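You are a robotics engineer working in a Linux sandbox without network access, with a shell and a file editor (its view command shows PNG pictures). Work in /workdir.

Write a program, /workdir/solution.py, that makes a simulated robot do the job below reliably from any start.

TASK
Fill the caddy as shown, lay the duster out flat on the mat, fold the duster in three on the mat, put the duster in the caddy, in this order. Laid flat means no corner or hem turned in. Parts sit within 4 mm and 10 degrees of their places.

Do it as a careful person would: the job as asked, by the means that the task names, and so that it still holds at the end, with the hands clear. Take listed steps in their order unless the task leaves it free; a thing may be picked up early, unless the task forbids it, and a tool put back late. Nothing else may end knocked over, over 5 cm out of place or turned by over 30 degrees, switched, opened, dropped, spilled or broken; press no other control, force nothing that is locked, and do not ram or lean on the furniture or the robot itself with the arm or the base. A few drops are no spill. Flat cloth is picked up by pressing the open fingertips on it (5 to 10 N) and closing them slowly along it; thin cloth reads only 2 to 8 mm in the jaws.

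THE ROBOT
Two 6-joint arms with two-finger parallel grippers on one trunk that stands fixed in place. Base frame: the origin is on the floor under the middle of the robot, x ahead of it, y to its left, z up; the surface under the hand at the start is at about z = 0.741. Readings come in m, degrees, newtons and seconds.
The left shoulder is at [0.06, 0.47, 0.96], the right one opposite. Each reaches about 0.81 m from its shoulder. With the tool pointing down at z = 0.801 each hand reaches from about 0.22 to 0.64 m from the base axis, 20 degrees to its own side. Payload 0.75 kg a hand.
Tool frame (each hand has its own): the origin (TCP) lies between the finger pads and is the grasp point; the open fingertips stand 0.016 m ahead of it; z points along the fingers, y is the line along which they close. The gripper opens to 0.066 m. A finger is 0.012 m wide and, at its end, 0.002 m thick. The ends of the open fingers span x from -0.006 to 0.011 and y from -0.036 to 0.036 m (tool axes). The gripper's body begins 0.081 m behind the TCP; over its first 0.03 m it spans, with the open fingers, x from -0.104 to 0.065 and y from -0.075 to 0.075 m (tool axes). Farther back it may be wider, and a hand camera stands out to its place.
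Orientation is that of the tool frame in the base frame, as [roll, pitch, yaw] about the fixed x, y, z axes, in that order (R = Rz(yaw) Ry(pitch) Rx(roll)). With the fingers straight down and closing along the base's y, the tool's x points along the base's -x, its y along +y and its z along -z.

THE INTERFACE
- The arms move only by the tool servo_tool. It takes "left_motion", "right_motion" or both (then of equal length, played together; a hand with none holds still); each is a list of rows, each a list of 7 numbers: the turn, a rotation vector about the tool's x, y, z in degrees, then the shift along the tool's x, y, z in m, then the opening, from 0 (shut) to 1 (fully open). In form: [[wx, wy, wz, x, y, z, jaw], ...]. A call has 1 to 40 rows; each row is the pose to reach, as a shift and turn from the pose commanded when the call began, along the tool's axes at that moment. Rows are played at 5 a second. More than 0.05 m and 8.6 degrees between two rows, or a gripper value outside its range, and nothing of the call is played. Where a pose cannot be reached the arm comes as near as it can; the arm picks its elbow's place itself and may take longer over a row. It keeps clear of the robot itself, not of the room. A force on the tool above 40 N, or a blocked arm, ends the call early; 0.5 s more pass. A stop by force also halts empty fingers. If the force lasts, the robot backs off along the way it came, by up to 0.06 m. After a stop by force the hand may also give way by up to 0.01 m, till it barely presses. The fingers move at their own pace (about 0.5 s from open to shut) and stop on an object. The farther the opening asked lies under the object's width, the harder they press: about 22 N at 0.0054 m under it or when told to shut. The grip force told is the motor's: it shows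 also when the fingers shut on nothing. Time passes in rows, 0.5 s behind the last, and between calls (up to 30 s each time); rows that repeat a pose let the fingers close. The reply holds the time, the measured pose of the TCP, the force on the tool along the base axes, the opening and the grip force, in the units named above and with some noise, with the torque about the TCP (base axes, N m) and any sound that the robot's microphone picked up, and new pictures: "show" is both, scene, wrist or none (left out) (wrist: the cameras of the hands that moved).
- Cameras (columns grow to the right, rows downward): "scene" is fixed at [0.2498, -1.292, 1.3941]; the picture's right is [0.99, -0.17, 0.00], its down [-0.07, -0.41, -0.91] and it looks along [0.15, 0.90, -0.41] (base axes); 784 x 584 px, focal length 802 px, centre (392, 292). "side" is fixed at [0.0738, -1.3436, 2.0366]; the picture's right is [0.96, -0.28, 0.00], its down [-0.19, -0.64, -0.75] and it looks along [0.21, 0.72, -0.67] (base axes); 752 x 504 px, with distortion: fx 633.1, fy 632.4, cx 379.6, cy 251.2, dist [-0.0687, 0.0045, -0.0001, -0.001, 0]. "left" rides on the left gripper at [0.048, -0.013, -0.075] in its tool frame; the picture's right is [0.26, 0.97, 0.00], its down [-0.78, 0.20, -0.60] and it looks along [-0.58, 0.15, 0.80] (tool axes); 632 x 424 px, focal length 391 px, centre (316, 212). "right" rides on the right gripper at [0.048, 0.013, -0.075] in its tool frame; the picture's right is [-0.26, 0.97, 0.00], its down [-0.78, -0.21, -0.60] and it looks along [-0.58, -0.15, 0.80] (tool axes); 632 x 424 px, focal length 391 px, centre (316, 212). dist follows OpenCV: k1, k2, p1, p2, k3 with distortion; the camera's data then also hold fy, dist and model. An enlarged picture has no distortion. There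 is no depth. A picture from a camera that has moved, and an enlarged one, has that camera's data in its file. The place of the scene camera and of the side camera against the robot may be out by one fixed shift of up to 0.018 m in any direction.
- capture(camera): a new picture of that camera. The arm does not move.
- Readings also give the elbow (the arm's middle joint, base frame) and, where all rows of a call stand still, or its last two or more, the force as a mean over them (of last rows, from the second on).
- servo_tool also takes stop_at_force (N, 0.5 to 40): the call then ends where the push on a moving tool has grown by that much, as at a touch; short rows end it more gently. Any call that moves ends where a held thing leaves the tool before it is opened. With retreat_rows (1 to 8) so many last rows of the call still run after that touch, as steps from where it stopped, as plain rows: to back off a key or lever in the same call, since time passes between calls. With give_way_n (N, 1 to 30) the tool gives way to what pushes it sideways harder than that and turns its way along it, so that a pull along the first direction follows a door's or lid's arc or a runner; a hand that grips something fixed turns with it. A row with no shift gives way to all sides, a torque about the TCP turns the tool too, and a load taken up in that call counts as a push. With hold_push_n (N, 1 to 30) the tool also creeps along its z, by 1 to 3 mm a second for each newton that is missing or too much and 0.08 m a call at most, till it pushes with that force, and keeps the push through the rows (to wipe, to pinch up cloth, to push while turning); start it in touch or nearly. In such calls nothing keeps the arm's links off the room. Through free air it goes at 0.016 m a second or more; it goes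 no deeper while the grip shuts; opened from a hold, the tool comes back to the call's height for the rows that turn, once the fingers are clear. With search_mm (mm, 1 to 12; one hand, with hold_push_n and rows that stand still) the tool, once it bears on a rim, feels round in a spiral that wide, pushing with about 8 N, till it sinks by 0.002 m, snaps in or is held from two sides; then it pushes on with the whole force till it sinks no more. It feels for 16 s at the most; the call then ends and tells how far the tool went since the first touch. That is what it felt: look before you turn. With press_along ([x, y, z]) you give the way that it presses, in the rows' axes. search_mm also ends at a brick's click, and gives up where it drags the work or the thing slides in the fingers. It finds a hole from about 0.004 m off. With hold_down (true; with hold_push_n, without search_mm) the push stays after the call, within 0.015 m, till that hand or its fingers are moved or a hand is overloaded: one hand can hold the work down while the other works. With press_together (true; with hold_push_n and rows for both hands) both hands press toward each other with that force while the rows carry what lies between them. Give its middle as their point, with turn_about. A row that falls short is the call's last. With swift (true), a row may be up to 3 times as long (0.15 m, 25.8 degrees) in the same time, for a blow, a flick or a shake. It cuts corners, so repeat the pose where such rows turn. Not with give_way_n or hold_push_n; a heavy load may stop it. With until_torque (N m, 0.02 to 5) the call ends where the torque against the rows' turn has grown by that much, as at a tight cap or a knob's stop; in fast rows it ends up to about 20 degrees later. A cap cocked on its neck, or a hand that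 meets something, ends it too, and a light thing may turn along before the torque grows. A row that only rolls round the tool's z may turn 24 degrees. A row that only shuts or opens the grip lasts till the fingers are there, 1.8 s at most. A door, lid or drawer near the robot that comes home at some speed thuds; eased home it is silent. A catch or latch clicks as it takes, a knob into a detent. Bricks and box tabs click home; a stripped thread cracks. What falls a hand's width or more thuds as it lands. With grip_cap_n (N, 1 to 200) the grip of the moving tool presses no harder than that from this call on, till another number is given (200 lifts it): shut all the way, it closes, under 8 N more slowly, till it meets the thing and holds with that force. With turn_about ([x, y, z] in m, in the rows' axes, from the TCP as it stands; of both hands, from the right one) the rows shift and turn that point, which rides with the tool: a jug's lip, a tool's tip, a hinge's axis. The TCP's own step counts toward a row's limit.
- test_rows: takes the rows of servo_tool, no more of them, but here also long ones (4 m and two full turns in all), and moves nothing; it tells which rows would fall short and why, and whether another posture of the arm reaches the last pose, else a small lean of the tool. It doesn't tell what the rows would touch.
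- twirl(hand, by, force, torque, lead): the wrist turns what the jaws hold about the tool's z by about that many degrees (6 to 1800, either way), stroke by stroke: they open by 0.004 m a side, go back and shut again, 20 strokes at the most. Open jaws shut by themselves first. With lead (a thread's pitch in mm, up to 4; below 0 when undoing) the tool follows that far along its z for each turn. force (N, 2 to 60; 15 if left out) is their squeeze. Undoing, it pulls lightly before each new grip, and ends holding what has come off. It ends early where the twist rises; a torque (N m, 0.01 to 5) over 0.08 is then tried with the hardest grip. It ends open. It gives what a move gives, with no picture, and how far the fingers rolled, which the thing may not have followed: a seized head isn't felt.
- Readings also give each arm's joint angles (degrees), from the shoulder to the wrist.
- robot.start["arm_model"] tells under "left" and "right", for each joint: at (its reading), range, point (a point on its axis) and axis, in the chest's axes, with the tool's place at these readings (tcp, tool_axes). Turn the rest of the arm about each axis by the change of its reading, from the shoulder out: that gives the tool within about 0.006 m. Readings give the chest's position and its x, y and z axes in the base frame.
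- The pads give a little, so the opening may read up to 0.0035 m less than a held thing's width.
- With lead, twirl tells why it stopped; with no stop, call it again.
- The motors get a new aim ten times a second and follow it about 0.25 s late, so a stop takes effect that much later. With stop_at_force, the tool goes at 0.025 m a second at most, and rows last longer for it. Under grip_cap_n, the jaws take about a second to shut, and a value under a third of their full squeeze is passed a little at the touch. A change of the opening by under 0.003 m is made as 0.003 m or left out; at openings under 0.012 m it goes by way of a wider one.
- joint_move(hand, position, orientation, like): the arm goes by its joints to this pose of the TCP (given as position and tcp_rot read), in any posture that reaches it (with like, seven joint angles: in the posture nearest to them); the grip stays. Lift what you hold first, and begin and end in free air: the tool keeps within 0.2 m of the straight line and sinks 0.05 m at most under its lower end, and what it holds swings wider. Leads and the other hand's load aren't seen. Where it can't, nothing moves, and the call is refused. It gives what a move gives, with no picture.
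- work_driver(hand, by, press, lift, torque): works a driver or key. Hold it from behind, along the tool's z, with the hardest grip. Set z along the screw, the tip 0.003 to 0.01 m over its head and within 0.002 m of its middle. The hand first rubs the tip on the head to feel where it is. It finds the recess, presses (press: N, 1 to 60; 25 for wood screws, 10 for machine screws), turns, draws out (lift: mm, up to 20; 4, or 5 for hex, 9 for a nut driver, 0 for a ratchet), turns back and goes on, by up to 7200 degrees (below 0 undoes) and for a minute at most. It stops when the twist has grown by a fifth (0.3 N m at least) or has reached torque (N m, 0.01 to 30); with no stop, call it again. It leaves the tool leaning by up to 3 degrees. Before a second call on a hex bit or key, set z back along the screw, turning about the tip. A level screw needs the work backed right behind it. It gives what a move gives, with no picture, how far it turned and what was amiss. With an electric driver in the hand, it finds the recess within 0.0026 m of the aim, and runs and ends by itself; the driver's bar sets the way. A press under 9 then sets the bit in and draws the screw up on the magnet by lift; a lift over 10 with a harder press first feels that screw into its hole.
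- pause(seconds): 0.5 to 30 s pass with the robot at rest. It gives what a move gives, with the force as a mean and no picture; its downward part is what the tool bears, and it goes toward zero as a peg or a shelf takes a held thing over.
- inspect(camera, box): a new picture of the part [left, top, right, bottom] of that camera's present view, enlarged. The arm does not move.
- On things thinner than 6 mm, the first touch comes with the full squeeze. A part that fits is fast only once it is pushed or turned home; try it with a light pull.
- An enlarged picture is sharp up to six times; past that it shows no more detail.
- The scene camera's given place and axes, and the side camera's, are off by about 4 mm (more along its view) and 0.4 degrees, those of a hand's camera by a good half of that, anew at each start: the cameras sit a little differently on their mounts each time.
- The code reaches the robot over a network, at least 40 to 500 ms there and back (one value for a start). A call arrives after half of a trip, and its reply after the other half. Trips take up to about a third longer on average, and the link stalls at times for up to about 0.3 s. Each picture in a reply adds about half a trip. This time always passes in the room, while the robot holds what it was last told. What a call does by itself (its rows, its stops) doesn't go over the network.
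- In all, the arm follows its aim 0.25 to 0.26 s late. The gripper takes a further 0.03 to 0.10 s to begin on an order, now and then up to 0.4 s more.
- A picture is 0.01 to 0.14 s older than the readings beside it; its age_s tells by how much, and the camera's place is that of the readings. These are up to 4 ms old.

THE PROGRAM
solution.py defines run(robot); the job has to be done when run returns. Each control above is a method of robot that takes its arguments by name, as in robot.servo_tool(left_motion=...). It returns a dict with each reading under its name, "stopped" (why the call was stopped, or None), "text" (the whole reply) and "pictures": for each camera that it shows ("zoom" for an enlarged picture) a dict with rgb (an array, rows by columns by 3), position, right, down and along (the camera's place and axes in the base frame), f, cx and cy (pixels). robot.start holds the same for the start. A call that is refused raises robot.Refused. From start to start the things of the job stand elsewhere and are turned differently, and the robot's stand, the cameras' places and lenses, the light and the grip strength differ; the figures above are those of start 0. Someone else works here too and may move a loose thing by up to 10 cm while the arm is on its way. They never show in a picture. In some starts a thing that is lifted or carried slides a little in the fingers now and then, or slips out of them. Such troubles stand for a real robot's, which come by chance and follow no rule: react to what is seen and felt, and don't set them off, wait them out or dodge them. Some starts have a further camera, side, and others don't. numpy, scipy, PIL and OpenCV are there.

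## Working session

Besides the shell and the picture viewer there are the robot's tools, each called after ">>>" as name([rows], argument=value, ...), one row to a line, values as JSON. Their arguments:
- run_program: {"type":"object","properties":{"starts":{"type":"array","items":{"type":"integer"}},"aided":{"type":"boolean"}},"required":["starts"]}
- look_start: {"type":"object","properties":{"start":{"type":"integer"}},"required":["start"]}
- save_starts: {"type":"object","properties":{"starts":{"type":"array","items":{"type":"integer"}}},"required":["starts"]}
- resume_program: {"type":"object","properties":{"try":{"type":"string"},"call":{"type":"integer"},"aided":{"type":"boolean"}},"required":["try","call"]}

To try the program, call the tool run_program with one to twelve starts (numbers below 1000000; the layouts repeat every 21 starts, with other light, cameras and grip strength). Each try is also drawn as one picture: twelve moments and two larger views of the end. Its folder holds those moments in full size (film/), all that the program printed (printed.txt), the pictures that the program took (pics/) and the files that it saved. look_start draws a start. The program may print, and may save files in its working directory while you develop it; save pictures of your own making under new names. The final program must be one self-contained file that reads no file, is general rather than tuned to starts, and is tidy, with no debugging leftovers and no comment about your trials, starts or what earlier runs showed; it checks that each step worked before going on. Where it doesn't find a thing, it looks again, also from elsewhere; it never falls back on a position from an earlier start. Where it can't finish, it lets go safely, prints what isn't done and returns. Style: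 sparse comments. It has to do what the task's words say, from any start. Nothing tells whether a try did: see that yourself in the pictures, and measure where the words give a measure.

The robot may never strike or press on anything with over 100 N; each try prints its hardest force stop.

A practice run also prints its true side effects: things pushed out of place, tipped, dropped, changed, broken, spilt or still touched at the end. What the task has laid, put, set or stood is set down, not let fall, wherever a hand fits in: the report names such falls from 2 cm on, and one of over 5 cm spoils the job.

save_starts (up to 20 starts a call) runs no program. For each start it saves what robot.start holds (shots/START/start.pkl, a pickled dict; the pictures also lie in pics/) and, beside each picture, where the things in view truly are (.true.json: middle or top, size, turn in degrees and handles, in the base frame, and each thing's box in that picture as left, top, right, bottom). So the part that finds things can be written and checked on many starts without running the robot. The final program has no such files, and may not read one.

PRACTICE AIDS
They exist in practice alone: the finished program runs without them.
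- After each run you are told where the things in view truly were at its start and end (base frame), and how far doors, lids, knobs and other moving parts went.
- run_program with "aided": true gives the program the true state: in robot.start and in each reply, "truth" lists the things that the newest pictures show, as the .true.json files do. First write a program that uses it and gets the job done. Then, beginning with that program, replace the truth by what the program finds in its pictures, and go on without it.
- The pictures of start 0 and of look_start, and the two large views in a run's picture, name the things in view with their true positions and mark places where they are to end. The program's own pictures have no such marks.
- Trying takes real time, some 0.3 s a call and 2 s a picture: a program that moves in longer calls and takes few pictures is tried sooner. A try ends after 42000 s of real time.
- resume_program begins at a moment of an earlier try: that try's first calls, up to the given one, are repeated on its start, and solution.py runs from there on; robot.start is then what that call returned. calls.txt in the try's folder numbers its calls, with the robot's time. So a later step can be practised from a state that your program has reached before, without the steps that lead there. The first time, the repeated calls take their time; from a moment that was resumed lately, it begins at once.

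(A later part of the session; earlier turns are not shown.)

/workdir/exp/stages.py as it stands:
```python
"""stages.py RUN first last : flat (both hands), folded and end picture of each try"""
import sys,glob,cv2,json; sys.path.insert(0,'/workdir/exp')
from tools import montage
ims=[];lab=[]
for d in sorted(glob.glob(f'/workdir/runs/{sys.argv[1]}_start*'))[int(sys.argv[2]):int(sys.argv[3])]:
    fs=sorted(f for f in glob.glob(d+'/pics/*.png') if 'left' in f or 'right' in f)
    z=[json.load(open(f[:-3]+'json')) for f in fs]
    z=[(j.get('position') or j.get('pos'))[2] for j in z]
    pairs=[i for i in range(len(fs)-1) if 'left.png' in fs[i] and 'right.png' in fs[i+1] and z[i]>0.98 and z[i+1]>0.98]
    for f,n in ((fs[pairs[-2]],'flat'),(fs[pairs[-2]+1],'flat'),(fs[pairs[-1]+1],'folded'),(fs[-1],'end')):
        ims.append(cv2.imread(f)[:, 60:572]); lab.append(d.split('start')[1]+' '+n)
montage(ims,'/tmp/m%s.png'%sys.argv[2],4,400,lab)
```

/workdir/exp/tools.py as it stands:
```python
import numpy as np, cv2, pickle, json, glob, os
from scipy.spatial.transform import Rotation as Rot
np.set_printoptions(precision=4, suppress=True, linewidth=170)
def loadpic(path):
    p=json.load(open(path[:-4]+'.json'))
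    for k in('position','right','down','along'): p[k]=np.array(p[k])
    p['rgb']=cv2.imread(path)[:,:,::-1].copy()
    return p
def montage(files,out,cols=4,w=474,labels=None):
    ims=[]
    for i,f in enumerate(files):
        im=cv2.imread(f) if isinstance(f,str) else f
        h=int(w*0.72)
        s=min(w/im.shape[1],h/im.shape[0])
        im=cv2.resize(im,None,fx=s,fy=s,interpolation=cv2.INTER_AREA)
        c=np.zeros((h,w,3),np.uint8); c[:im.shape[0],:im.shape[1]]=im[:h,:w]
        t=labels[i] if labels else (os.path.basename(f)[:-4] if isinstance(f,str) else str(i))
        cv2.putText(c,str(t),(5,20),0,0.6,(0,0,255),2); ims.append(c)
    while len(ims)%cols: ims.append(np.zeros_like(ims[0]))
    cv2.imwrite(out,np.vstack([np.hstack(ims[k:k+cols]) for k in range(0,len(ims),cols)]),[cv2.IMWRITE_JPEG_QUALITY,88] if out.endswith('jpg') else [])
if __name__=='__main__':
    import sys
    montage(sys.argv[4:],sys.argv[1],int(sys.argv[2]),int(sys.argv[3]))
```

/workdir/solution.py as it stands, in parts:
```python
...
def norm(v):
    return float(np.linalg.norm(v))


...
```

>>> run_program(starts=[294,295,296,297,298,299,300,301,302,303,304,305])

```text
start 294: the program ran to its end; ended at 539 s after 354 calls; force stops 1, the hardest at 42 N; side effects: none; picture: runs/050_start294/film.png
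truly, at the start (base frame, m): caddy middle [0.471, -0.412, 0.755], turned -93.0 degrees; beeswax tin middle [0.324, 0.375, 0.757], turned -14.0 degrees; cork rubbing block middle [0.424, 0.381, 0.758], turned 55.0 degrees; pale filler stick middle [0.43, 0.326, 0.765], turned -123.0 degrees; dark filler stick middle [0.293, 0.109, 0.765], turned 13.0 degrees; small oil bottle middle [0.322, 0.284, 0.781], turned -58.0 degrees; duster middle [0.59, 0.303, 0.742], its own corners [[0.45, 0.453, 0.74], [0.44, 0.173, 0.744], [0.722, 0.158, 0.741], [0.733, 0.436, 0.743]], 100% lying open; mat top [0.49, -0.035, 0.743], turned -90.0 degrees; caddy top [0.469, -0.444, 0.746], turned -93.0 degrees; leaflet middle [0.819, 0.17, 0.873], turned -90.0 degrees
truly, at the end (base frame, m): caddy middle [0.469, -0.42, 0.755], turned -92.0 degrees; beeswax tin middle [0.351, -0.347, 0.771], turned -116.0 degrees; cork rubbing block middle [0.419, -0.35, 0.772], turned -92.0 degrees; pale filler stick middle [0.475, -0.352, 0.779], turned 172.0 degrees; dark filler stick middle [0.525, -0.353, 0.779], turned -49.0 degrees; small oil bottle middle [0.589, -0.356, 0.795], turned -141.0 degrees; duster middle [0.446, -0.456, 0.752], its own corners [[0.578, -0.41, 0.747], [0.336, -0.415, 0.777], [0.32, -0.477, 0.752], [0.565, -0.489, 0.747]], 35% lying open; mat top [0.49, -0.035, 0.743], turned -90.0 degrees; caddy top [0.467, -0.452, 0.746], turned -92.0 degrees; forked post middle [0.38, -0.611, 0.75], turned 0.0 degrees; model slat middle [0.548, -0.55, 0.745], turned 0.0 degrees; model leg middle [0.36, -0.717, 0.768], turned -93.0 degrees; crest rail middle [0.548, -0.606, 0.747], turned 0.0 degrees
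done

start 295: the program ran to its end; ended at 712 s after 473 calls; force stops 0; side effects: none; picture: runs/050_start295/film.png
truly, at the start (base frame, m): caddy middle [0.428, -0.366, 0.755], turned -91.0 degrees; beeswax tin middle [0.372, 0.317, 0.757], turned -152.0 degrees; cork rubbing block middle [0.358, 0.399, 0.758], turned 89.0 degrees; pale filler stick middle [0.318, 0.439, 0.765], turned 110.0 degrees; dark filler stick middle [0.273, 0.319, 0.765], turned -7.0 degrees; small oil bottle middle [0.281, 0.382, 0.781], turned -141.0 degrees; duster middle [0.534, 0.378, 0.752], its own corners [[0.413, 0.481, 0.741], [0.462, 0.26, 0.746], [0.633, 0.311, 0.742], [0.626, 0.48, 0.742]], 51% lying open; mat top [0.44, 0.015, 0.743], turned -90.0 degrees; caddy top [0.428, -0.398, 0.746], turned -91.0 degrees
truly, at the end (base frame, m): caddy middle [0.426, -0.378, 0.755], turned -89.0 degrees; beeswax tin middle [0.305, -0.313, 0.771], turned 113.0 degrees; cork rubbing block middle [0.373, -0.311, 0.772], turned -90.0 degrees; pale filler stick middle [0.429, -0.31, 0.779], turned -2.0 degrees; dark filler stick middle [0.479, -0.309, 0.779], turned -92.0 degrees; small oil bottle middle [0.543, -0.308, 0.795], turned 121.0 degrees; duster middle [0.409, -0.401, 0.752], its own corners [[0.544, -0.358, 0.773], [0.291, -0.391, 0.781], [0.283, -0.447, 0.747], [0.538, -0.412, 0.747]], 36% lying open; mat top [0.44, 0.015, 0.743], turned -90.0 degrees; caddy top [0.427, -0.41, 0.746], turned -89.0 degrees; forked post middle [0.33, -0.561, 0.75], turned 0.0 degrees; model slat middle [0.498, -0.5, 0.745], turned 0.0 degrees; crest rail middle [0.498, -0.556, 0.747], turned 0.0 degrees; model leg middle [0.31, -0.667, 0.768], turned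 -93.0 degrees; cherry plank middle [0.498, -0.61, 0.752], turned 0.0 degrees; dark plank middle [0.498, -0.653, 0.752], turned 0.0 degrees
the cork block is not where it was
the fold has come undone
done

start 296: the program ran to its end; ended at 465 s after 363 calls; force stops 0; side effects: none; picture: runs/050_start296/film.png
truly, at the start (base frame, m): caddy middle [0.431, -0.354, 0.755], turned -91.0 degrees; beeswax tin middle [0.295, 0.369, 0.757], turned -100.0 degrees; cork rubbing block middle [0.305, 0.453, 0.758], turned -177.0 degrees; pale filler stick middle [0.378, 0.318, 0.765], turned 72.0 degrees; dark filler stick middle [0.311, 0.298, 0.765], turned 113.0 degrees; small oil bottle middle [0.364, 0.408, 0.781], turned 61.0 degrees; duster middle [0.534, 0.378, 0.752], its own corners [[0.413, 0.481, 0.741], [0.462, 0.26, 0.746], [0.633, 0.311, 0.742], [0.626, 0.48, 0.742]], 51% lying open; mat top [0.44, 0.015, 0.743], turned -90.0 degrees; caddy top [0.431, -0.386, 0.746], turned -91.0 degrees
truly, at the end (base frame, m): caddy middle [0.424, -0.365, 0.755], turned -90.0 degrees; beeswax tin middle [0.303, -0.297, 0.771], turned 161.0 degrees; cork rubbing block middle [0.372, -0.297, 0.772], turned 89.0 degrees; pale filler stick middle [0.428, -0.296, 0.779], turned -24.0 degrees; dark filler stick middle [0.478, -0.296, 0.779], turned 28.0 degrees; small oil bottle middle [0.542, -0.296, 0.795], turned -46.0 degrees; duster middle [0.411, -0.383, 0.752], its own corners [[0.558, -0.349, 0.759], [0.286, -0.352, 0.767], [0.285, -0.433, 0.755], [0.542, -0.374, 0.747]], 36% lying open; mat top [0.44, 0.015, 0.743], turned -90.0 degrees; caddy top [0.424, -0.397, 0.746], turned -90.0 degrees; forked post middle [0.33, -0.561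, 0.75], turned 0.0 degrees; model slat middle [0.498, -0.5, 0.745], turned 0.0 degrees; crest rail middle [0.498, -0.556, 0.747], turned 0.0 degrees; model leg middle [0.31, -0.667, 0.768], turned -93.0 degrees; cherry plank middle [0.498, -0.61, 0.752], turned 0.0 degrees; dark plank middle [0.498, -0.653, 0.752], turned 0.0 degrees; model leg middle [0.318, -0.733, 0.768], turned -88.0 degrees
the cork block is not where it was
done

start 297: the program ran to its end; ended at 472 s after 330 calls; force stops 0; side effects: none; picture: runs/050_start297/film.png
truly, at the start (base frame, m): caddy middle [0.425, -0.35, 0.755], turned -87.0 degrees; beeswax tin middle [0.327, 0.356, 0.757], turned -75.0 degrees; cork rubbing block middle [0.395, 0.435, 0.758], turned 137.0 degrees; pale filler stick middle [0.427, 0.336, 0.765], turned 91.0 degrees; dark filler stick middle [0.429, 0.278, 0.765], turned -4.0 degrees; small oil bottle middle [0.274, 0.291, 0.781], turned 145.0 degrees; duster middle [0.534, 0.378, 0.752], its own corners [[0.413, 0.481, 0.741], [0.462, 0.26, 0.746], [0.633, 0.311, 0.742], [0.626, 0.48, 0.742]], 51% lying open; mat top [0.44, 0.015, 0.743], turned -90.0 degrees; caddy top [0.427, -0.382, 0.746], turned -87.0 degrees
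truly, at the end (base frame, m): caddy middle [0.419, -0.357, 0.755], turned -86.0 degrees; beeswax tin middle [0.294, -0.296, 0.771], turned -168.0 degrees; cork rubbing block middle [0.362, -0.292, 0.772], turned 93.0 degrees; pale filler stick middle [0.418, -0.288, 0.779], turned -6.0 degrees; dark filler stick middle [0.469, -0.285, 0.779], turned -93.0 degrees; small oil bottle middle [0.532, -0.281, 0.795], turned 69.0 degrees; duster middle [0.422, -0.385, 0.75], its own corners [[0.571, -0.37, 0.751], [0.302, -0.356, 0.759], [0.291, -0.42, 0.753], [0.556, -0.39, 0.747]], 42% lying open; mat top [0.44, 0.015, 0.743], turned -90.0 degrees; caddy top [0.421, -0.389, 0.746], turned -86.0 degrees; forked post middle [0.33, -0.561, 0.75], turned 0.0 degrees; model slat middle [0.498, -0.5, 0.745], turned 0.0 degrees; crest rail middle [0.498, -0.556, 0.747], turned 0.0 degrees; model leg middle [0.31, -0.667, 0.768], turned -93.0 degrees; cherry plank middle [0.498, -0.61, 0.752], turned 0.0 degrees; dark plank middle [0.498, -0.653, 0.752], turned 0.0 degrees
done

start 298: the program ran to its end; ended at 551 s after 330 calls; force stops 0; side effects: none; picture: runs/050_start298/film.png
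truly, at the start (base frame, m): caddy middle [0.515, -0.253, 0.755], turned -85.0 degrees; beeswax tin middle [0.364, 0.57, 0.757], turned -173.0 degrees; cork rubbing block middle [0.443, 0.508, 0.759], turned -127.0 degrees; pale filler stick middle [0.425, 0.432, 0.765], turned 39.0 degrees; dark filler stick middle [0.289, 0.3, 0.765], turned -56.0 degrees; small oil bottle middle [0.354, 0.451, 0.781], turned 31.0 degrees; duster middle [0.578, 0.453, 0.741], its own corners [[0.429, 0.59, 0.741], [0.438, 0.312, 0.744], [0.721, 0.321, 0.741], [0.71, 0.6, 0.741]], 100% lying open; mat top [0.49, 0.115, 0.743], turned -90.0 degrees; caddy top [0.518, -0.285, 0.746], turned -85.0 degrees
truly, at the end (base frame, m): caddy middle [0.511, -0.262, 0.755], turned -83.0 degrees; beeswax tin middle [0.384, -0.208, 0.771], turned 63.0 degrees; cork rubbing block middle [0.452, -0.2, 0.772], turned 95.0 degrees; pale filler stick middle [0.507, -0.194, 0.779], turned -66.0 degrees; dark filler stick middle [0.557, -0.188, 0.779], turned -132.0 degrees; small oil bottle middle [0.62, -0.181, 0.795], turned -75.0 degrees; duster middle [0.503, -0.299, 0.749], its own corners [[0.64, -0.257, 0.766], [0.374, -0.261, 0.759], [0.368, -0.335, 0.747], [0.64, -0.338, 0.748]], 36% lying open; mat top [0.49, 0.115, 0.743], turned -90.0 degrees; caddy top [0.515, -0.294, 0.746], turned -83.0 degrees; forked post middle [0.38, -0.461, 0.75], turned 0.0 degrees; model leg middle [0.36, -0.567, 0.768], turned -93.0 degrees; model slat middle [0.548, -0.4, 0.745], turned 0.0 degrees; model leg middle [0.368, -0.633, 0.768], turned -88.0 degrees; crest rail middle [0.548, -0.456, 0.747], turned 0.0 degrees; cherry plank middle [0.548, -0.51, 0.752], turned 0.0 degrees; dark plank middle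 [0.548, -0.553, 0.752], turned 0.0 degrees
the beeswax tin is not where it was
done

start 299: the program ran to its end; ended at 447 s after 326 calls; force stops 0; side effects: none; picture: runs/050_start299/film.png
truly, at the start (base frame, m): caddy middle [0.456, -0.353, 0.755], turned -90.0 degrees; beeswax tin middle [0.279, 0.394, 0.757], turned -93.0 degrees; cork rubbing block middle [0.391, 0.412, 0.758], turned -155.0 degrees; pale filler stick middle [0.342, 0.356, 0.765], turned -103.0 degrees; dark filler stick middle [0.369, 0.461, 0.765], turned 94.0 degrees; small oil bottle middle [0.395, 0.309, 0.781], turned 165.0 degrees; duster middle [0.539, 0.307, 0.743], its own corners [[0.41, 0.464, 0.741], [0.379, 0.205, 0.744], [0.656, 0.151, 0.741], [0.681, 0.429, 0.762]], 98% lying open; mat top [0.44, 0.015, 0.743], turned -90.0 degrees; caddy top [0.456, -0.385, 0.746], turned -90.0 degrees; leaflet middle [0.769, 0.22, 0.873], turned -90.0 degrees
truly, at the end (base frame, m): caddy middle [0.447, -0.363, 0.755], turned -89.0 degrees; beeswax tin middle [0.325, -0.297, 0.771], turned 168.0 degrees; cork rubbing block middle [0.393, -0.296, 0.772], turned 91.0 degrees; pale filler stick middle [0.45, -0.295, 0.779], turned 159.0 degrees; dark filler stick middle [0.5, -0.294, 0.779], turned 7.0 degrees; small oil bottle middle [0.564, -0.293, 0.795], turned 58.0 degrees; duster middle [0.441, -0.397, 0.751], its own corners [[0.577, -0.359, 0.755], [0.313, -0.364, 0.767], [0.318, -0.445, 0.747], [0.572, -0.421, 0.747]], 35% lying open; mat top [0.44, 0.015, 0.743], turned -90.0 degrees; caddy top [0.448, -0.395, 0.746], turned -89.0 degrees; forked post middle [0.33, -0.561, 0.75], turned 0.0 degrees; model slat middle [0.498, -0.5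, 0.745], turned 0.0 degrees; crest rail middle [0.498, -0.556, 0.747], turned 0.0 degrees; model leg middle [0.31, -0.667, 0.768], turned -93.0 degrees; cherry plank middle [0.498, -0.61, 0.752], turned 0.0 degrees; dark plank middle [0.498, -0.653, 0.752], turned 0.0 degrees; model leg middle [0.318, -0.733, 0.768], turned -88.0 degrees
done

start 300: the program ran to its end; ended at 620 s after 372 calls; force stops 0; side effects: none; picture: runs/050_start300/film.png
truly, at the start (base frame, m): caddy middle [0.456, -0.354, 0.755], turned -86.0 degrees; beeswax tin middle [0.359, 0.306, 0.757], turned 98.0 degrees; cork rubbing block middle [0.376, 0.382, 0.758], turned -84.0 degrees; pale filler stick middle [0.285, 0.343, 0.765], turned -25.0 degrees; dark filler stick middle [0.299, 0.466, 0.765], turned -80.0 degrees; small oil bottle middle [0.31, 0.399, 0.781], turned 162.0 degrees; duster middle [0.534, 0.378, 0.752], its own corners [[0.413, 0.481, 0.741], [0.462, 0.26, 0.746], [0.633, 0.311, 0.742], [0.626, 0.48, 0.742]], 51% lying open; mat top [0.44, 0.015, 0.743], turned -90.0 degrees; caddy top [0.459, -0.386, 0.746], turned -86.0 degrees
truly, at the end (base frame, m): caddy middle [0.452, -0.363, 0.755], turned -84.0 degrees; beeswax tin middle [0.325, -0.306, 0.771], turned -3.0 degrees; cork rubbing block middle [0.393, -0.3, 0.772], turned 94.0 degrees; pale filler stick middle [0.449, -0.295, 0.779], turned -111.0 degrees; dark filler stick middle [0.499, -0.291, 0.779], turned 164.0 degrees; small oil bottle middle [0.563, -0.284, 0.795], turned 64.0 degrees; duster middle [0.446, -0.403, 0.753], its own corners [[0.574, -0.344, 0.748], [0.33, -0.377, 0.774], [0.343, -0.439, 0.747], [0.497, -0.435, 0.747]], 35% lying open;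 mat top [0.44, 0.015, 0.743], turned -90.0 degrees; caddy top [0.455, -0.395, 0.746], turned -84.0 degrees; forked post middle [0.33, -0.561, 0.75], turned 0.0 degrees; model slat middle [0.498, -0.5, 0.745], turned 0.0 degrees; model leg middle [0.31, -0.667, 0.768], turned -93.0 degrees; crest rail middle [0.498, -0.556, 0.747], turned 0.0 degrees; cherry plank middle [0.498, -0.61, 0.752], turned 0.0 degrees; model leg middle [0.318, -0.733, 0.768], turned -88.0 degrees; dark plank middle [0.498, -0.653, 0.752], turned 0.0 degrees
the beeswax tin is not in the hand
done

start 301: the program ran to its end; ended at 536 s after 352 calls; force stops 0; side effects: none; picture: runs/050_start301/film.png
truly, at the start (base frame, m): caddy middle [0.496, -0.408, 0.755], turned -93.0 degrees; beeswax tin middle [0.381, 0.387, 0.757], turned -91.0 degrees; cork rubbing block middle [0.36, 0.285, 0.758], turned 118.0 degrees; pale filler stick middle [0.292, 0.396, 0.765], turned -83.0 degrees; dark filler stick middle [0.29, 0.168, 0.765], turned 0.0 degrees; small oil bottle middle [0.432, 0.257, 0.781], turned 108.0 degrees; duster middle [0.586, 0.304, 0.741], its own corners [[0.438, 0.448, 0.741], [0.442, 0.167, 0.744], [0.724, 0.168, 0.749], [0.72, 0.446, 0.741]], 100% lying open; mat top [0.49, -0.035, 0.743], turned -90.0 degrees; caddy top [0.495, -0.44, 0.746], turned -93.0 degrees
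truly, at the end (base frame, m): caddy middle [0.49, -0.419, 0.755], turned -91.0 degrees; beeswax tin middle [0.371, -0.348, 0.771], turned 169.0 degrees; cork rubbing block middle [0.44, -0.35, 0.772], turned 88.0 degrees; pale filler stick middle [0.496, -0.351, 0.779], turned 172.0 degrees; dark filler stick middle [0.546, -0.353, 0.779], turned -65.0 degrees; small oil bottle middle [0.61, -0.354, 0.795], turned -8.0 degrees; duster middle [0.48, -0.452, 0.75], its own corners [[0.62, -0.41, 0.75], [0.361, -0.403, 0.761], [0.341, -0.455, 0.747], [0.598, -0.513, 0.747]], 37% lying open; mat top [0.49, -0.035, 0.743], turned -90.0 degrees; caddy top [0.489, -0.451, 0.746], turned -91.0 degrees; forked post middle [0.38, -0.611, 0.75], turned 0.0 degrees; model slat middle [0.548, -0.55, 0.745], turned 0.0 degrees; model leg middle [0.36, -0.717, 0.768], turned -93.0 degrees; crest rail middle [0.548, -0.606, 0.747], turned 0.0 degrees
the beeswax tin is not where it was
done

start 302: the program ran to its end; ended at 497 s after 382 calls; force stops 2, the hardest at 40 N; side effects: none; picture: runs/050_start302/film.png
truly, at the start (base frame, m): caddy middle [0.505, -0.398, 0.755], turned -86.0 degrees; beeswax tin middle [0.38, 0.347, 0.757], turned 128.0 degrees; cork rubbing block middle [0.432, 0.261, 0.758], turned -134.0 degrees; pale filler stick middle [0.302, 0.279, 0.765], turned -65.0 degrees; dark filler stick middle [0.289, 0.338, 0.765], turned -124.0 degrees; small oil bottle middle [0.353, 0.263, 0.781], turned 6.0 degrees; duster middle [0.589, 0.292, 0.742], its own corners [[0.454, 0.447, 0.741], [0.434, 0.176, 0.744], [0.714, 0.142, 0.741], [0.734, 0.421, 0.746]], 100% lying open; mat top [0.49, -0.035, 0.743], turned -90.0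 degrees; caddy top [0.508, -0.43, 0.746], turned -86.0 degrees
truly, at the end (base frame, m): caddy middle [0.503, -0.401, 0.755], turned -85.0 degrees; beeswax tin middle [0.378, -0.343, 0.771], turned 44.0 degrees; cork rubbing block middle [0.446, -0.337, 0.772], turned 95.0 degrees; pale filler stick middle [0.502, -0.333, 0.779], turned -141.0 degrees; dark filler stick middle [0.552, -0.329, 0.779], turned 157.0 degrees; small oil bottle middle [0.616, -0.323, 0.795], turned -70.0 degrees; duster middle [0.492, -0.437, 0.752], its own corners [[0.609, -0.361, 0.747], [0.355, -0.425, 0.768], [0.364, -0.486, 0.748], [0.61, -0.488, 0.747]], 37% lying open; mat top [0.49, -0.035, 0.743], turned -90.0 degrees; caddy top [0.506, -0.433, 0.746], turned -85.0 degrees; forked post middle [0.38, -0.611, 0.75], turned 0.0 degrees; model slat middle [0.548, -0.55, 0.745], turned 0.0 degrees; model leg middle [0.36, -0.717, 0.768], turned -93.0 degrees; crest rail middle [0.548, -0.606, 0.747], turned 0.0 degrees
the beeswax tin is not where it was
the folded duster is not where it was
done

start 303: the program ran to its end; ended at 598 s after 396 calls; force stops 0; side effects: none; picture: runs/050_start303/film.png
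truly, at the start (base frame, m): caddy middle [0.469, -0.357, 0.755], turned -96.0 degrees; beeswax tin middle [0.363, 0.351, 0.757], turned -88.0 degrees; cork rubbing block middle [0.299, 0.421, 0.758], turned -39.0 degrees; pale filler stick middle [0.404, 0.404, 0.765], turned -164.0 degrees; dark filler stick middle [0.421, 0.344, 0.765], turned 126.0 degrees; small oil bottle middle [0.269, 0.334, 0.781], turned -171.0 degrees; duster middle [0.534, 0.378, 0.752], its own corners [[0.413, 0.481, 0.741], [0.462, 0.26, 0.746], [0.633, 0.311, 0.742], [0.626, 0.48, 0.742]], 51% lying open; mat top [0.44, 0.015, 0.743], turned -90.0 degrees; caddy top [0.465, -0.389, 0.746], turned -96.0 degrees; leaflet middle [0.769, 0.22, 0.873], turned -90.0 degrees
truly, at the end (base frame, m): caddy middle [0.459, -0.367, 0.755], turned -95.0 degrees; beeswax tin middle [0.345, -0.29, 0.771], turned 165.0 degrees; cork rubbing block middle [0.413, -0.295, 0.772], turned -95.0 degrees; pale filler stick middle [0.469, -0.3, 0.779], turned 76.0 degrees; dark filler stick middle [0.519, -0.304, 0.779], turned 22.0 degrees; small oil bottle middle [0.582, -0.309, 0.795], turned 96.0 degrees; duster middle [0.443, -0.399, 0.75], its own corners [[0.588, -0.356, 0.755], [0.33, -0.364, 0.778], [0.299, -0.41, 0.756], [0.566, -0.462, 0.747]], 36% lying open; mat top [0.44, 0.015, 0.743], turned -90.0 degrees; caddy top [0.457, -0.399, 0.746], turned -95.0 degrees; forked post middle [0.33, -0.561, 0.75], turned 0.0 degrees; model slat middle [0.498, -0.5, 0.745], turned 0.0 degrees; crest rail middle [0.498, -0.556, 0.747], turned 0.0 degrees; model leg middle [0.31, -0.667, 0.768], turned -93.0 degrees; cherry plank middle [0.498, -0.61, 0.752], turned 0.0 degrees; dark plank middle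 [0.498, -0.653, 0.752], turned 0.0 degrees; model leg middle [0.318, -0.733, 0.768], turned -88.0 degrees
the beeswax tin is not where it was
done

start 304: the program ran to its end; ended at 505 s after 382 calls; force stops 0; side effects: none; picture: runs/050_start304/film.png
truly, at the start (base frame, m): caddy middle [0.49, -0.416, 0.755], turned -93.0 degrees; beeswax tin middle [0.357, 0.339, 0.757], turned -39.0 degrees; cork rubbing block middle [0.437, 0.409, 0.758], turned -91.0 degrees; pale filler stick middle [0.471, 0.301, 0.765], turned 141.0 degrees; dark filler stick middle [0.31, 0.408, 0.765], turned 54.0 degrees; small oil bottle middle [0.364, 0.251, 0.781], turned -138.0 degrees; duster middle [0.584, 0.328, 0.752], its own corners [[0.463, 0.431, 0.741], [0.512, 0.21, 0.746], [0.683, 0.261, 0.742], [0.676, 0.43, 0.742]], 51% lying open; mat top [0.49, -0.035, 0.743], turned -90.0 degrees; caddy top [0.489, -0.447, 0.746], turned -93.0 degrees
truly, at the end (base frame, m): caddy middle [0.49, -0.422, 0.755], turned -93.0 degrees; beeswax tin middle [0.375, -0.346, 0.771], turned -136.0 degrees; cork rubbing block middle [0.442, -0.351, 0.772], turned 87.0 degrees; pale filler stick middle [0.498, -0.354, 0.779], turned 43.0 degrees; dark filler stick middle [0.548, -0.357, 0.779], turned -51.0 degrees; small oil bottle middle [0.612, -0.36, 0.795], turned 132.0 degrees; duster middle [0.489, -0.461, 0.751], its own corners [[0.634, -0.447, 0.766], [0.374, -0.403, 0.774], [0.355, -0.474, 0.747], [0.626, -0.497, 0.747]], 36% lying open; mat top [0.49, -0.035, 0.743], turned -90.0 degrees; caddy top [0.488, -0.454, 0.746], turned -93.0 degrees; forked post middle [0.38, -0.611, 0.75], turned 0.0 degrees; model slat middle [0.548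, -0.55, 0.745], turned 0.0 degrees; model leg middle [0.36, -0.717, 0.768], turned -93.0 degrees; crest rail middle [0.548, -0.606, 0.747], turned 0.0 degrees
the oil bottle has slid in the fingers
the cork block is not where it was
done

start 305: the program ran to its end; ended at 466 s after 355 calls; force stops 0; side effects: none; picture: runs/050_start305/film.png
truly, at the start (base frame, m): caddy middle [0.502, -0.407, 0.755], turned -84.0 degrees; beeswax tin middle [0.369, 0.271, 0.757], turned -166.0 degrees; cork rubbing block middle [0.418, 0.341, 0.758], turned -118.0 degrees; pale filler stick middle [0.445, 0.255, 0.765], turned 133.0 degrees; dark filler stick middle [0.359, 0.367, 0.765], turned 133.0 degrees; small oil bottle middle [0.299, 0.284, 0.781], turned 86.0 degrees; duster middle [0.592, 0.266, 0.742], its own corners [[0.438, 0.403, 0.741], [0.455, 0.122, 0.744], [0.729, 0.138, 0.758], [0.719, 0.414, 0.742]], 100% lying open; mat top [0.49, -0.035, 0.743], turned -90.0 degrees; caddy top [0.505, -0.439, 0.746], turned -84.0 degrees
truly, at the end (base frame, m): caddy middle [0.503, -0.412, 0.755], turned -82.0 degrees; beeswax tin middle [0.375, -0.362, 0.771], turned 116.0 degrees; cork rubbing block middle [0.442, -0.352, 0.772], turned 98.0 degrees; pale filler stick middle [0.498, -0.345, 0.779], turned 53.0 degrees; dark filler stick middle [0.547, -0.337, 0.779], turned 41.0 degrees; small oil bottle middle [0.611, -0.328, 0.795], turned 15.0 degrees; duster middle [0.499, -0.438, 0.753], its own corners [[0.627, -0.362, 0.747], [0.37, -0.418, 0.759], [0.378, -0.485, 0.757], [0.587, -0.44, 0.752]], 35% lying open; mat top [0.49, -0.035, 0.743], turned -90.0 degrees; caddy top [0.508, -0.444, 0.746], turned -82.0 degrees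; forked post middle [0.38, -0.611, 0.75], turned 0.0 degrees; model slat middle [0.548, -0.55, 0.745], turned 0.0 degrees; model leg middle [0.36, -0.717, 0.768], turned -93.0 degrees; crest rail middle [0.548, -0.606, 0.747], turned 0.0 degrees
done
```

```bash
cd /workdir; cmp solution.py final_050.py && echo same; for i in 0 4 8; do python exp/stages.py 050 $i $((i+4)); done; for d in runs/050_start*; do echo -n "$d "; tail -40 $d/calls.txt | awk '{printf "%s%.1f ", substr($4,1,1),$2-p; p=$2}'; echo; done
```

```text
same
runs/050_start294 s467.3 s1.0 s1.2 s1.7 s1.0 s1.5 s1.0 s2.0 s1.1 s1.4 s1.4 c0.3 s2.1 s1.1 s1.2 s1.1 s2.9 s1.9 s1.0 s2.0 s1.0 s1.4 s1.5 c0.2 s2.2 s0.9 s1.0 s1.2 s2.8 s1.4 s1.4 s3.5 s7.3 s6.6 s1.1 s2.0 s1.4 s4.8 c0.3 s2.6 
runs/050_start295 s639.9 s2.0 s2.7 s1.0 s1.9 s1.3 s1.2 s3.7 c0.1 c0.2 s3.0 c0.1 s3.7 c0.1 s1.9 s1.0 s1.0 s0.8 s2.6 s1.3 s0.9 s1.8 s0.8 s1.3 s1.2 c0.1 s1.9 s1.1 s2.6 s1.2 s1.1 s3.4 s7.3 s6.5 s1.1 s1.8 s1.2 s4.5 c0.1 s2.4 
runs/050_start296 c393.2 c0.1 s1.8 s0.8 s1.1 s0.8 s2.6 s1.1 s1.1 s3.8 s2.2 s2.6 s1.0 s1.8 s1.2 s1.3 s3.6 c0.1 c0.1 s3.0 c0.1 s3.4 c0.0 s1.9 s0.8 s0.7 s1.0 s0.9 s2.6 s1.2 s0.9 s3.4 s7.2 s6.4 s1.0 s1.8 s1.2 s4.7 c0.1 s2.5 
runs/050_start297 c389.5 c0.2 s4.0 c0.2 c0.3 s2.0 s1.1 s6.9 s1.8 s1.1 s3.7 s2.1 s2.7 s1.1 s1.9 s1.3 s1.3 s3.7 c0.2 c0.3 s3.3 c0.2 s3.6 c0.2 s2.0 s0.9 s0.8 s1.1 s2.7 s1.3 s1.1 s3.5 s7.5 s6.5 s1.3 s1.9 s1.3 s4.6 c0.2 s2.2 
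runs/050_start298 s471.3 s2.1 s1.5 s1.5 s3.7 c0.4 c0.6 s3.6 c0.3 s3.7 c0.4 s2.3 s1.0 s1.1 s1.4 s1.0 s2.9 s1.6 s1.1 s2.1 s1.0 s1.5 s1.5 c0.4 s2.3 s1.1 s1.2 s1.3 s2.9 s2.0 s1.3 s3.7 s6.7 s6.7 s1.2 s2.9 s1.9 s4.3 c0.4 s3.0 
runs/050_start299 s372.4 s0.8 s1.2 c0.1 s1.9 s0.8 s1.1 s0.8 s3.6 s1.2 s1.2 s3.7 s2.1 s2.6 s1.0 s1.9 s1.2 s1.2 s3.7 c0.1 c0.2 s3.2 c0.1 s3.5 c0.1 s1.9 s0.8 s1.0 s2.6 s1.3 s1.0 s3.4 s7.3 s6.4 s1.0 s1.8 s1.3 s4.4 c0.1 s2.5 
runs/050_start300 s537.1 s2.4 s2.9 s1.3 s2.1 s1.4 s1.6 s3.9 c0.3 c0.6 s3.3 c0.4 s3.7 c0.4 s2.2 s1.1 s1.3 s1.1 s2.9 s1.5 s1.0 s2.1 s1.1 s1.5 s1.5 c0.3 s2.3 s1.3 s2.9 s2.0 s1.2 s3.8 s7.7 s6.7 s1.3 s2.0 s1.5 s5.0 c0.3 s3.1 
runs/050_start301 s456.4 s2.2 s2.8 s1.1 s2.0 s1.4 s1.4 s3.4 c0.3 c0.4 s3.3 c0.3 s3.9 c0.3 s2.1 s1.0 s1.2 s2.7 s1.9 s1.0 s2.0 s1.1 s1.4 s1.3 c0.3 s2.1 s1.2 s0.9 s2.8 s1.4 s1.1 s3.6 s8.6 s6.5 s1.2 s1.9 s1.4 s4.9 c0.2 s2.6 
runs/050_start302 s432.3 c0.1 s3.3 c0.1 s1.8 s1.0 s1.3 s1.3 s1.2 s0.7 s1.8 s0.7 s1.2 s1.2 c0.0 s1.9 s0.9 s2.6 s1.2 s0.8 s1.7 s0.8 s1.2 s1.1 c0.1 s1.8 s0.9 s1.0 s2.5 s1.7 s1.0 s3.3 s7.1 s6.3 s1.0 s1.8 s1.1 s4.6 c0.1 s2.5 
runs/050_start303 s515.1 s3.8 s2.2 s2.8 s1.1 s2.0 s1.4 s1.4 s3.8 c0.2 c0.4 s3.1 c0.3 s3.7 c0.2 s2.1 s1.0 s1.1 s2.8 s1.9 s0.9 s2.0 s0.9 s1.4 s1.3 c0.3 s2.1 s1.1 s2.8 s1.9 s1.1 s3.7 s7.4 s6.6 s1.1 s2.5 s1.9 s5.2 c0.3 s2.9 
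runs/050_start304 s424.5 c0.1 c0.1 s4.2 c0.0 c0.1 s1.9 s1.0 s7.2 s1.7 s1.6 s3.6 s2.2 s2.6 s1.0 s1.8 s1.2 s1.1 s3.7 c0.1 c0.1 s3.0 c0.0 s3.6 c0.0 s1.8 s0.8 s1.0 s3.1 s1.2 s0.9 s3.4 s8.3 s6.4 s0.9 s1.8 s1.2 s4.9 c0.1 s2.5 
runs/050_start305 s394.7 s2.0 s2.7 s1.0 s1.7 s1.4 s1.2 s3.7 c0.1 c0.1 s3.1 c0.1 s3.6 c0.1 s1.9 s0.7 s1.0 s2.6 s1.2 s0.8 s1.7 s0.8 s1.4 s1.2 c0.0 s1.8 s0.8 s1.0 s2.6 s1.7 s1.0 s3.4 s8.0 s6.4 s1.0 s1.8 s1.1 s4.2 c0.1 s2.3 
```

```bash
cd /workdir; cmp solution.py final_050.py && echo same; python - <<'EOF'
import numpy as np
D={
294:((.469,-.42,-92),(.351,-.347),(.419,-.35,-92),(.475,-.352),(.525,-.353),(.589,-.356),[(.578,-.41),(.336,-.415),(.32,-.477),(.565,-.489)]),
295:((.426,-.378,-89),(.305,-.313),(.373,-.311,-90),(.429,-.31),(.479,-.309),(.543,-.308),[(.544,-.358),(.291,-.391),(.283,-.447),(.538,-.412)]),
296:((.424,-.365,-90),(.303,-.297),(.372,-.297,89),(.428,-.296),(.478,-.296),(.542,-.296),[(.558,-.349),(.286,-.352),(.285,-.433),(.542,-.374)]),
297:((.419,-.357,-86),(.294,-.296),(.362,-.292,93),(.418,-.288),(.469,-.285),(.532,-.281),[(.571,-.37),(.302,-.356),(.291,-.42),(.556,-.39)]),
298:((.511,-.262,-83),(.384,-.208),(.452,-.2,95),(.507,-.194),(.557,-.188),(.62,-.181),[(.64,-.257),(.374,-.261),(.368,-.335),(.64,-.338)]),
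299:((.447,-.363,-89),(.325,-.297),(.393,-.296,91),(.45,-.295),(.5,-.294),(.564,-.293),[(.577,-.359),(.313,-.364),(.318,-.445),(.572,-.421)]),
300:((.452,-.363,-84),(.325,-.306),(.393,-.3,94),(.449,-.295),(.499,-.291),(.563,-.284),[(.574,-.344),(.33,-.377),(.343,-.439),(.497,-.435)]),
301:((.49,-.419,-91),(.371,-.348),(.44,-.35,88),(.496,-.351),(.546,-.353),(.61,-.354),[(.62,-.41),(.361,-.403),(.341,-.455),(.598,-.513)]),
302:((.503,-.401,-85),(.378,-.343),(.446,-.337,95),(.502,-.333),(.552,-.329),(.616,-.323),[(.609,-.361),(.355,-.425),(.364,-.486),(.61,-.488)]),
303:((.459,-.367,-95),(.345,-.29),(.413,-.295,-95),(.469,-.3),(.519,-.304),(.582,-.309),[(.588,-.356),(.33,-.364),(.299,-.41),(.566,-.462)]),
304:((.49,-.422,-93),(.375,-.346),(.442,-.351,87),(.498,-.354),(.548,-.357),(.612,-.36),[(.634,-.447),(.374,-.403),(.355,-.474),(.626,-.497)]),
305:((.503,-.412,-82),(.375,-.362),(.442,-.352,98),(.498,-.345),(.547,-.337),(.611,-.328),[(.627,-.362),(.37,-.418),(.378,-.485),(.587,-.44)]),
}
S=[-.120,-.052,.004,.054,.118]
for k,(c,*p,d) in D.items():
    a=np.radians(c[2]+90);R=np.array([[np.cos(a),-np.sin(a)],[np.sin(a),np.cos(a)]])
    e=[np.linalg.norm((np.array(q[:2])-c[:2])@R-[s,.068])*1e3 for q,s in zip(p,S)]
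    loc=(np.array(d)-c[:2])@R-[0,-.032]
    print(k,'mm',np.round(e,1),'cork deg',(p[1][2]-c[2]+90)%180-90,'corner beyond tray mm',round((np.abs(loc)-[.156,.063]).max()*1e3),(loc*1e3).round().tolist())
EOF
```

```text
same
294 mm [1.  0.5 0.4 1.  0.3] cork deg 0 corner beyond tray mm -9 [[109.0, 46.0], [-133.0, 32.0], [-147.0, -30.0], [98.0, -34.0]]
295 mm [0.9 0.2 0.2 0.2 0.2] cork deg -1 corner beyond tray mm -12 [[118.0, 50.0], [-135.0, 21.0], [-144.0, -34.0], [111.0, -4.0]]
296 mm [1. 0. 1. 1. 1.] cork deg -1 corner beyond tray mm -15 [[134.0, 48.0], [-138.0, 45.0], [-139.0, -36.0], [118.0, 23.0]]
297 mm [1.6 0.9 0.9 1.  0.1] cork deg -1 corner beyond tray mm -5 [[151.0, 8.0], [-117.0, 41.0], [-132.0, -22.0], [134.0, -10.0]]
298 mm [1.2 1.2 0.3 0.7 0.9] cork deg -2 corner beyond tray mm -4 [[129.0, 21.0], [-136.0, 50.0], [-151.0, -23.0], [119.0, -59.0]]
299 mm [0.8 0.8 0.2 0.2 0.2] cork deg 0 corner beyond tray mm -15 [[130.0, 34.0], [-134.0, 33.0], [-130.0, -48.0], [124.0, -28.0]]
300 mm [2.  0.8 0.1 1.3 1.2] cork deg -2 corner beyond tray mm -19 [[123.0, 38.0], [-123.0, 31.0], [-116.0, -32.0], [37.0, -44.0]]
301 mm [0.9 0.8 0.8 1.3 1.2] cork deg -1 corner beyond tray mm -3 [[130.0, 43.0], [-129.0, 46.0], [-148.0, -7.0], [110.0, -60.0]]
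302 mm [0.9 1.1 0.9 1.2 1.4] cork deg 0 corner beyond tray mm 1 [[109.0, 63.0], [-150.0, 21.0], [-146.0, -41.0], [99.0, -64.0]]
303 mm [1.3 0.3 0.4 0.3 0.7] cork deg 0 corner beyond tray mm 0 [[128.0, 54.0], [-129.0, 24.0], [-156.0, -25.0], [115.0, -53.0]]
304 mm [2.2 0.5 0.5 0.5 0.7] cork deg 0 corner beyond tray mm -11 [[145.0, 15.0], [-117.0, 45.0], [-132.0, -27.0], [140.0, -36.0]]
305 mm [0.7 0.1 1.  0.1 0.7] cork deg 0 corner beyond tray mm 1 [[130.0, 64.0], [-133.0, 45.0], [-134.0, -23.0], [79.0, -7.0]]
```

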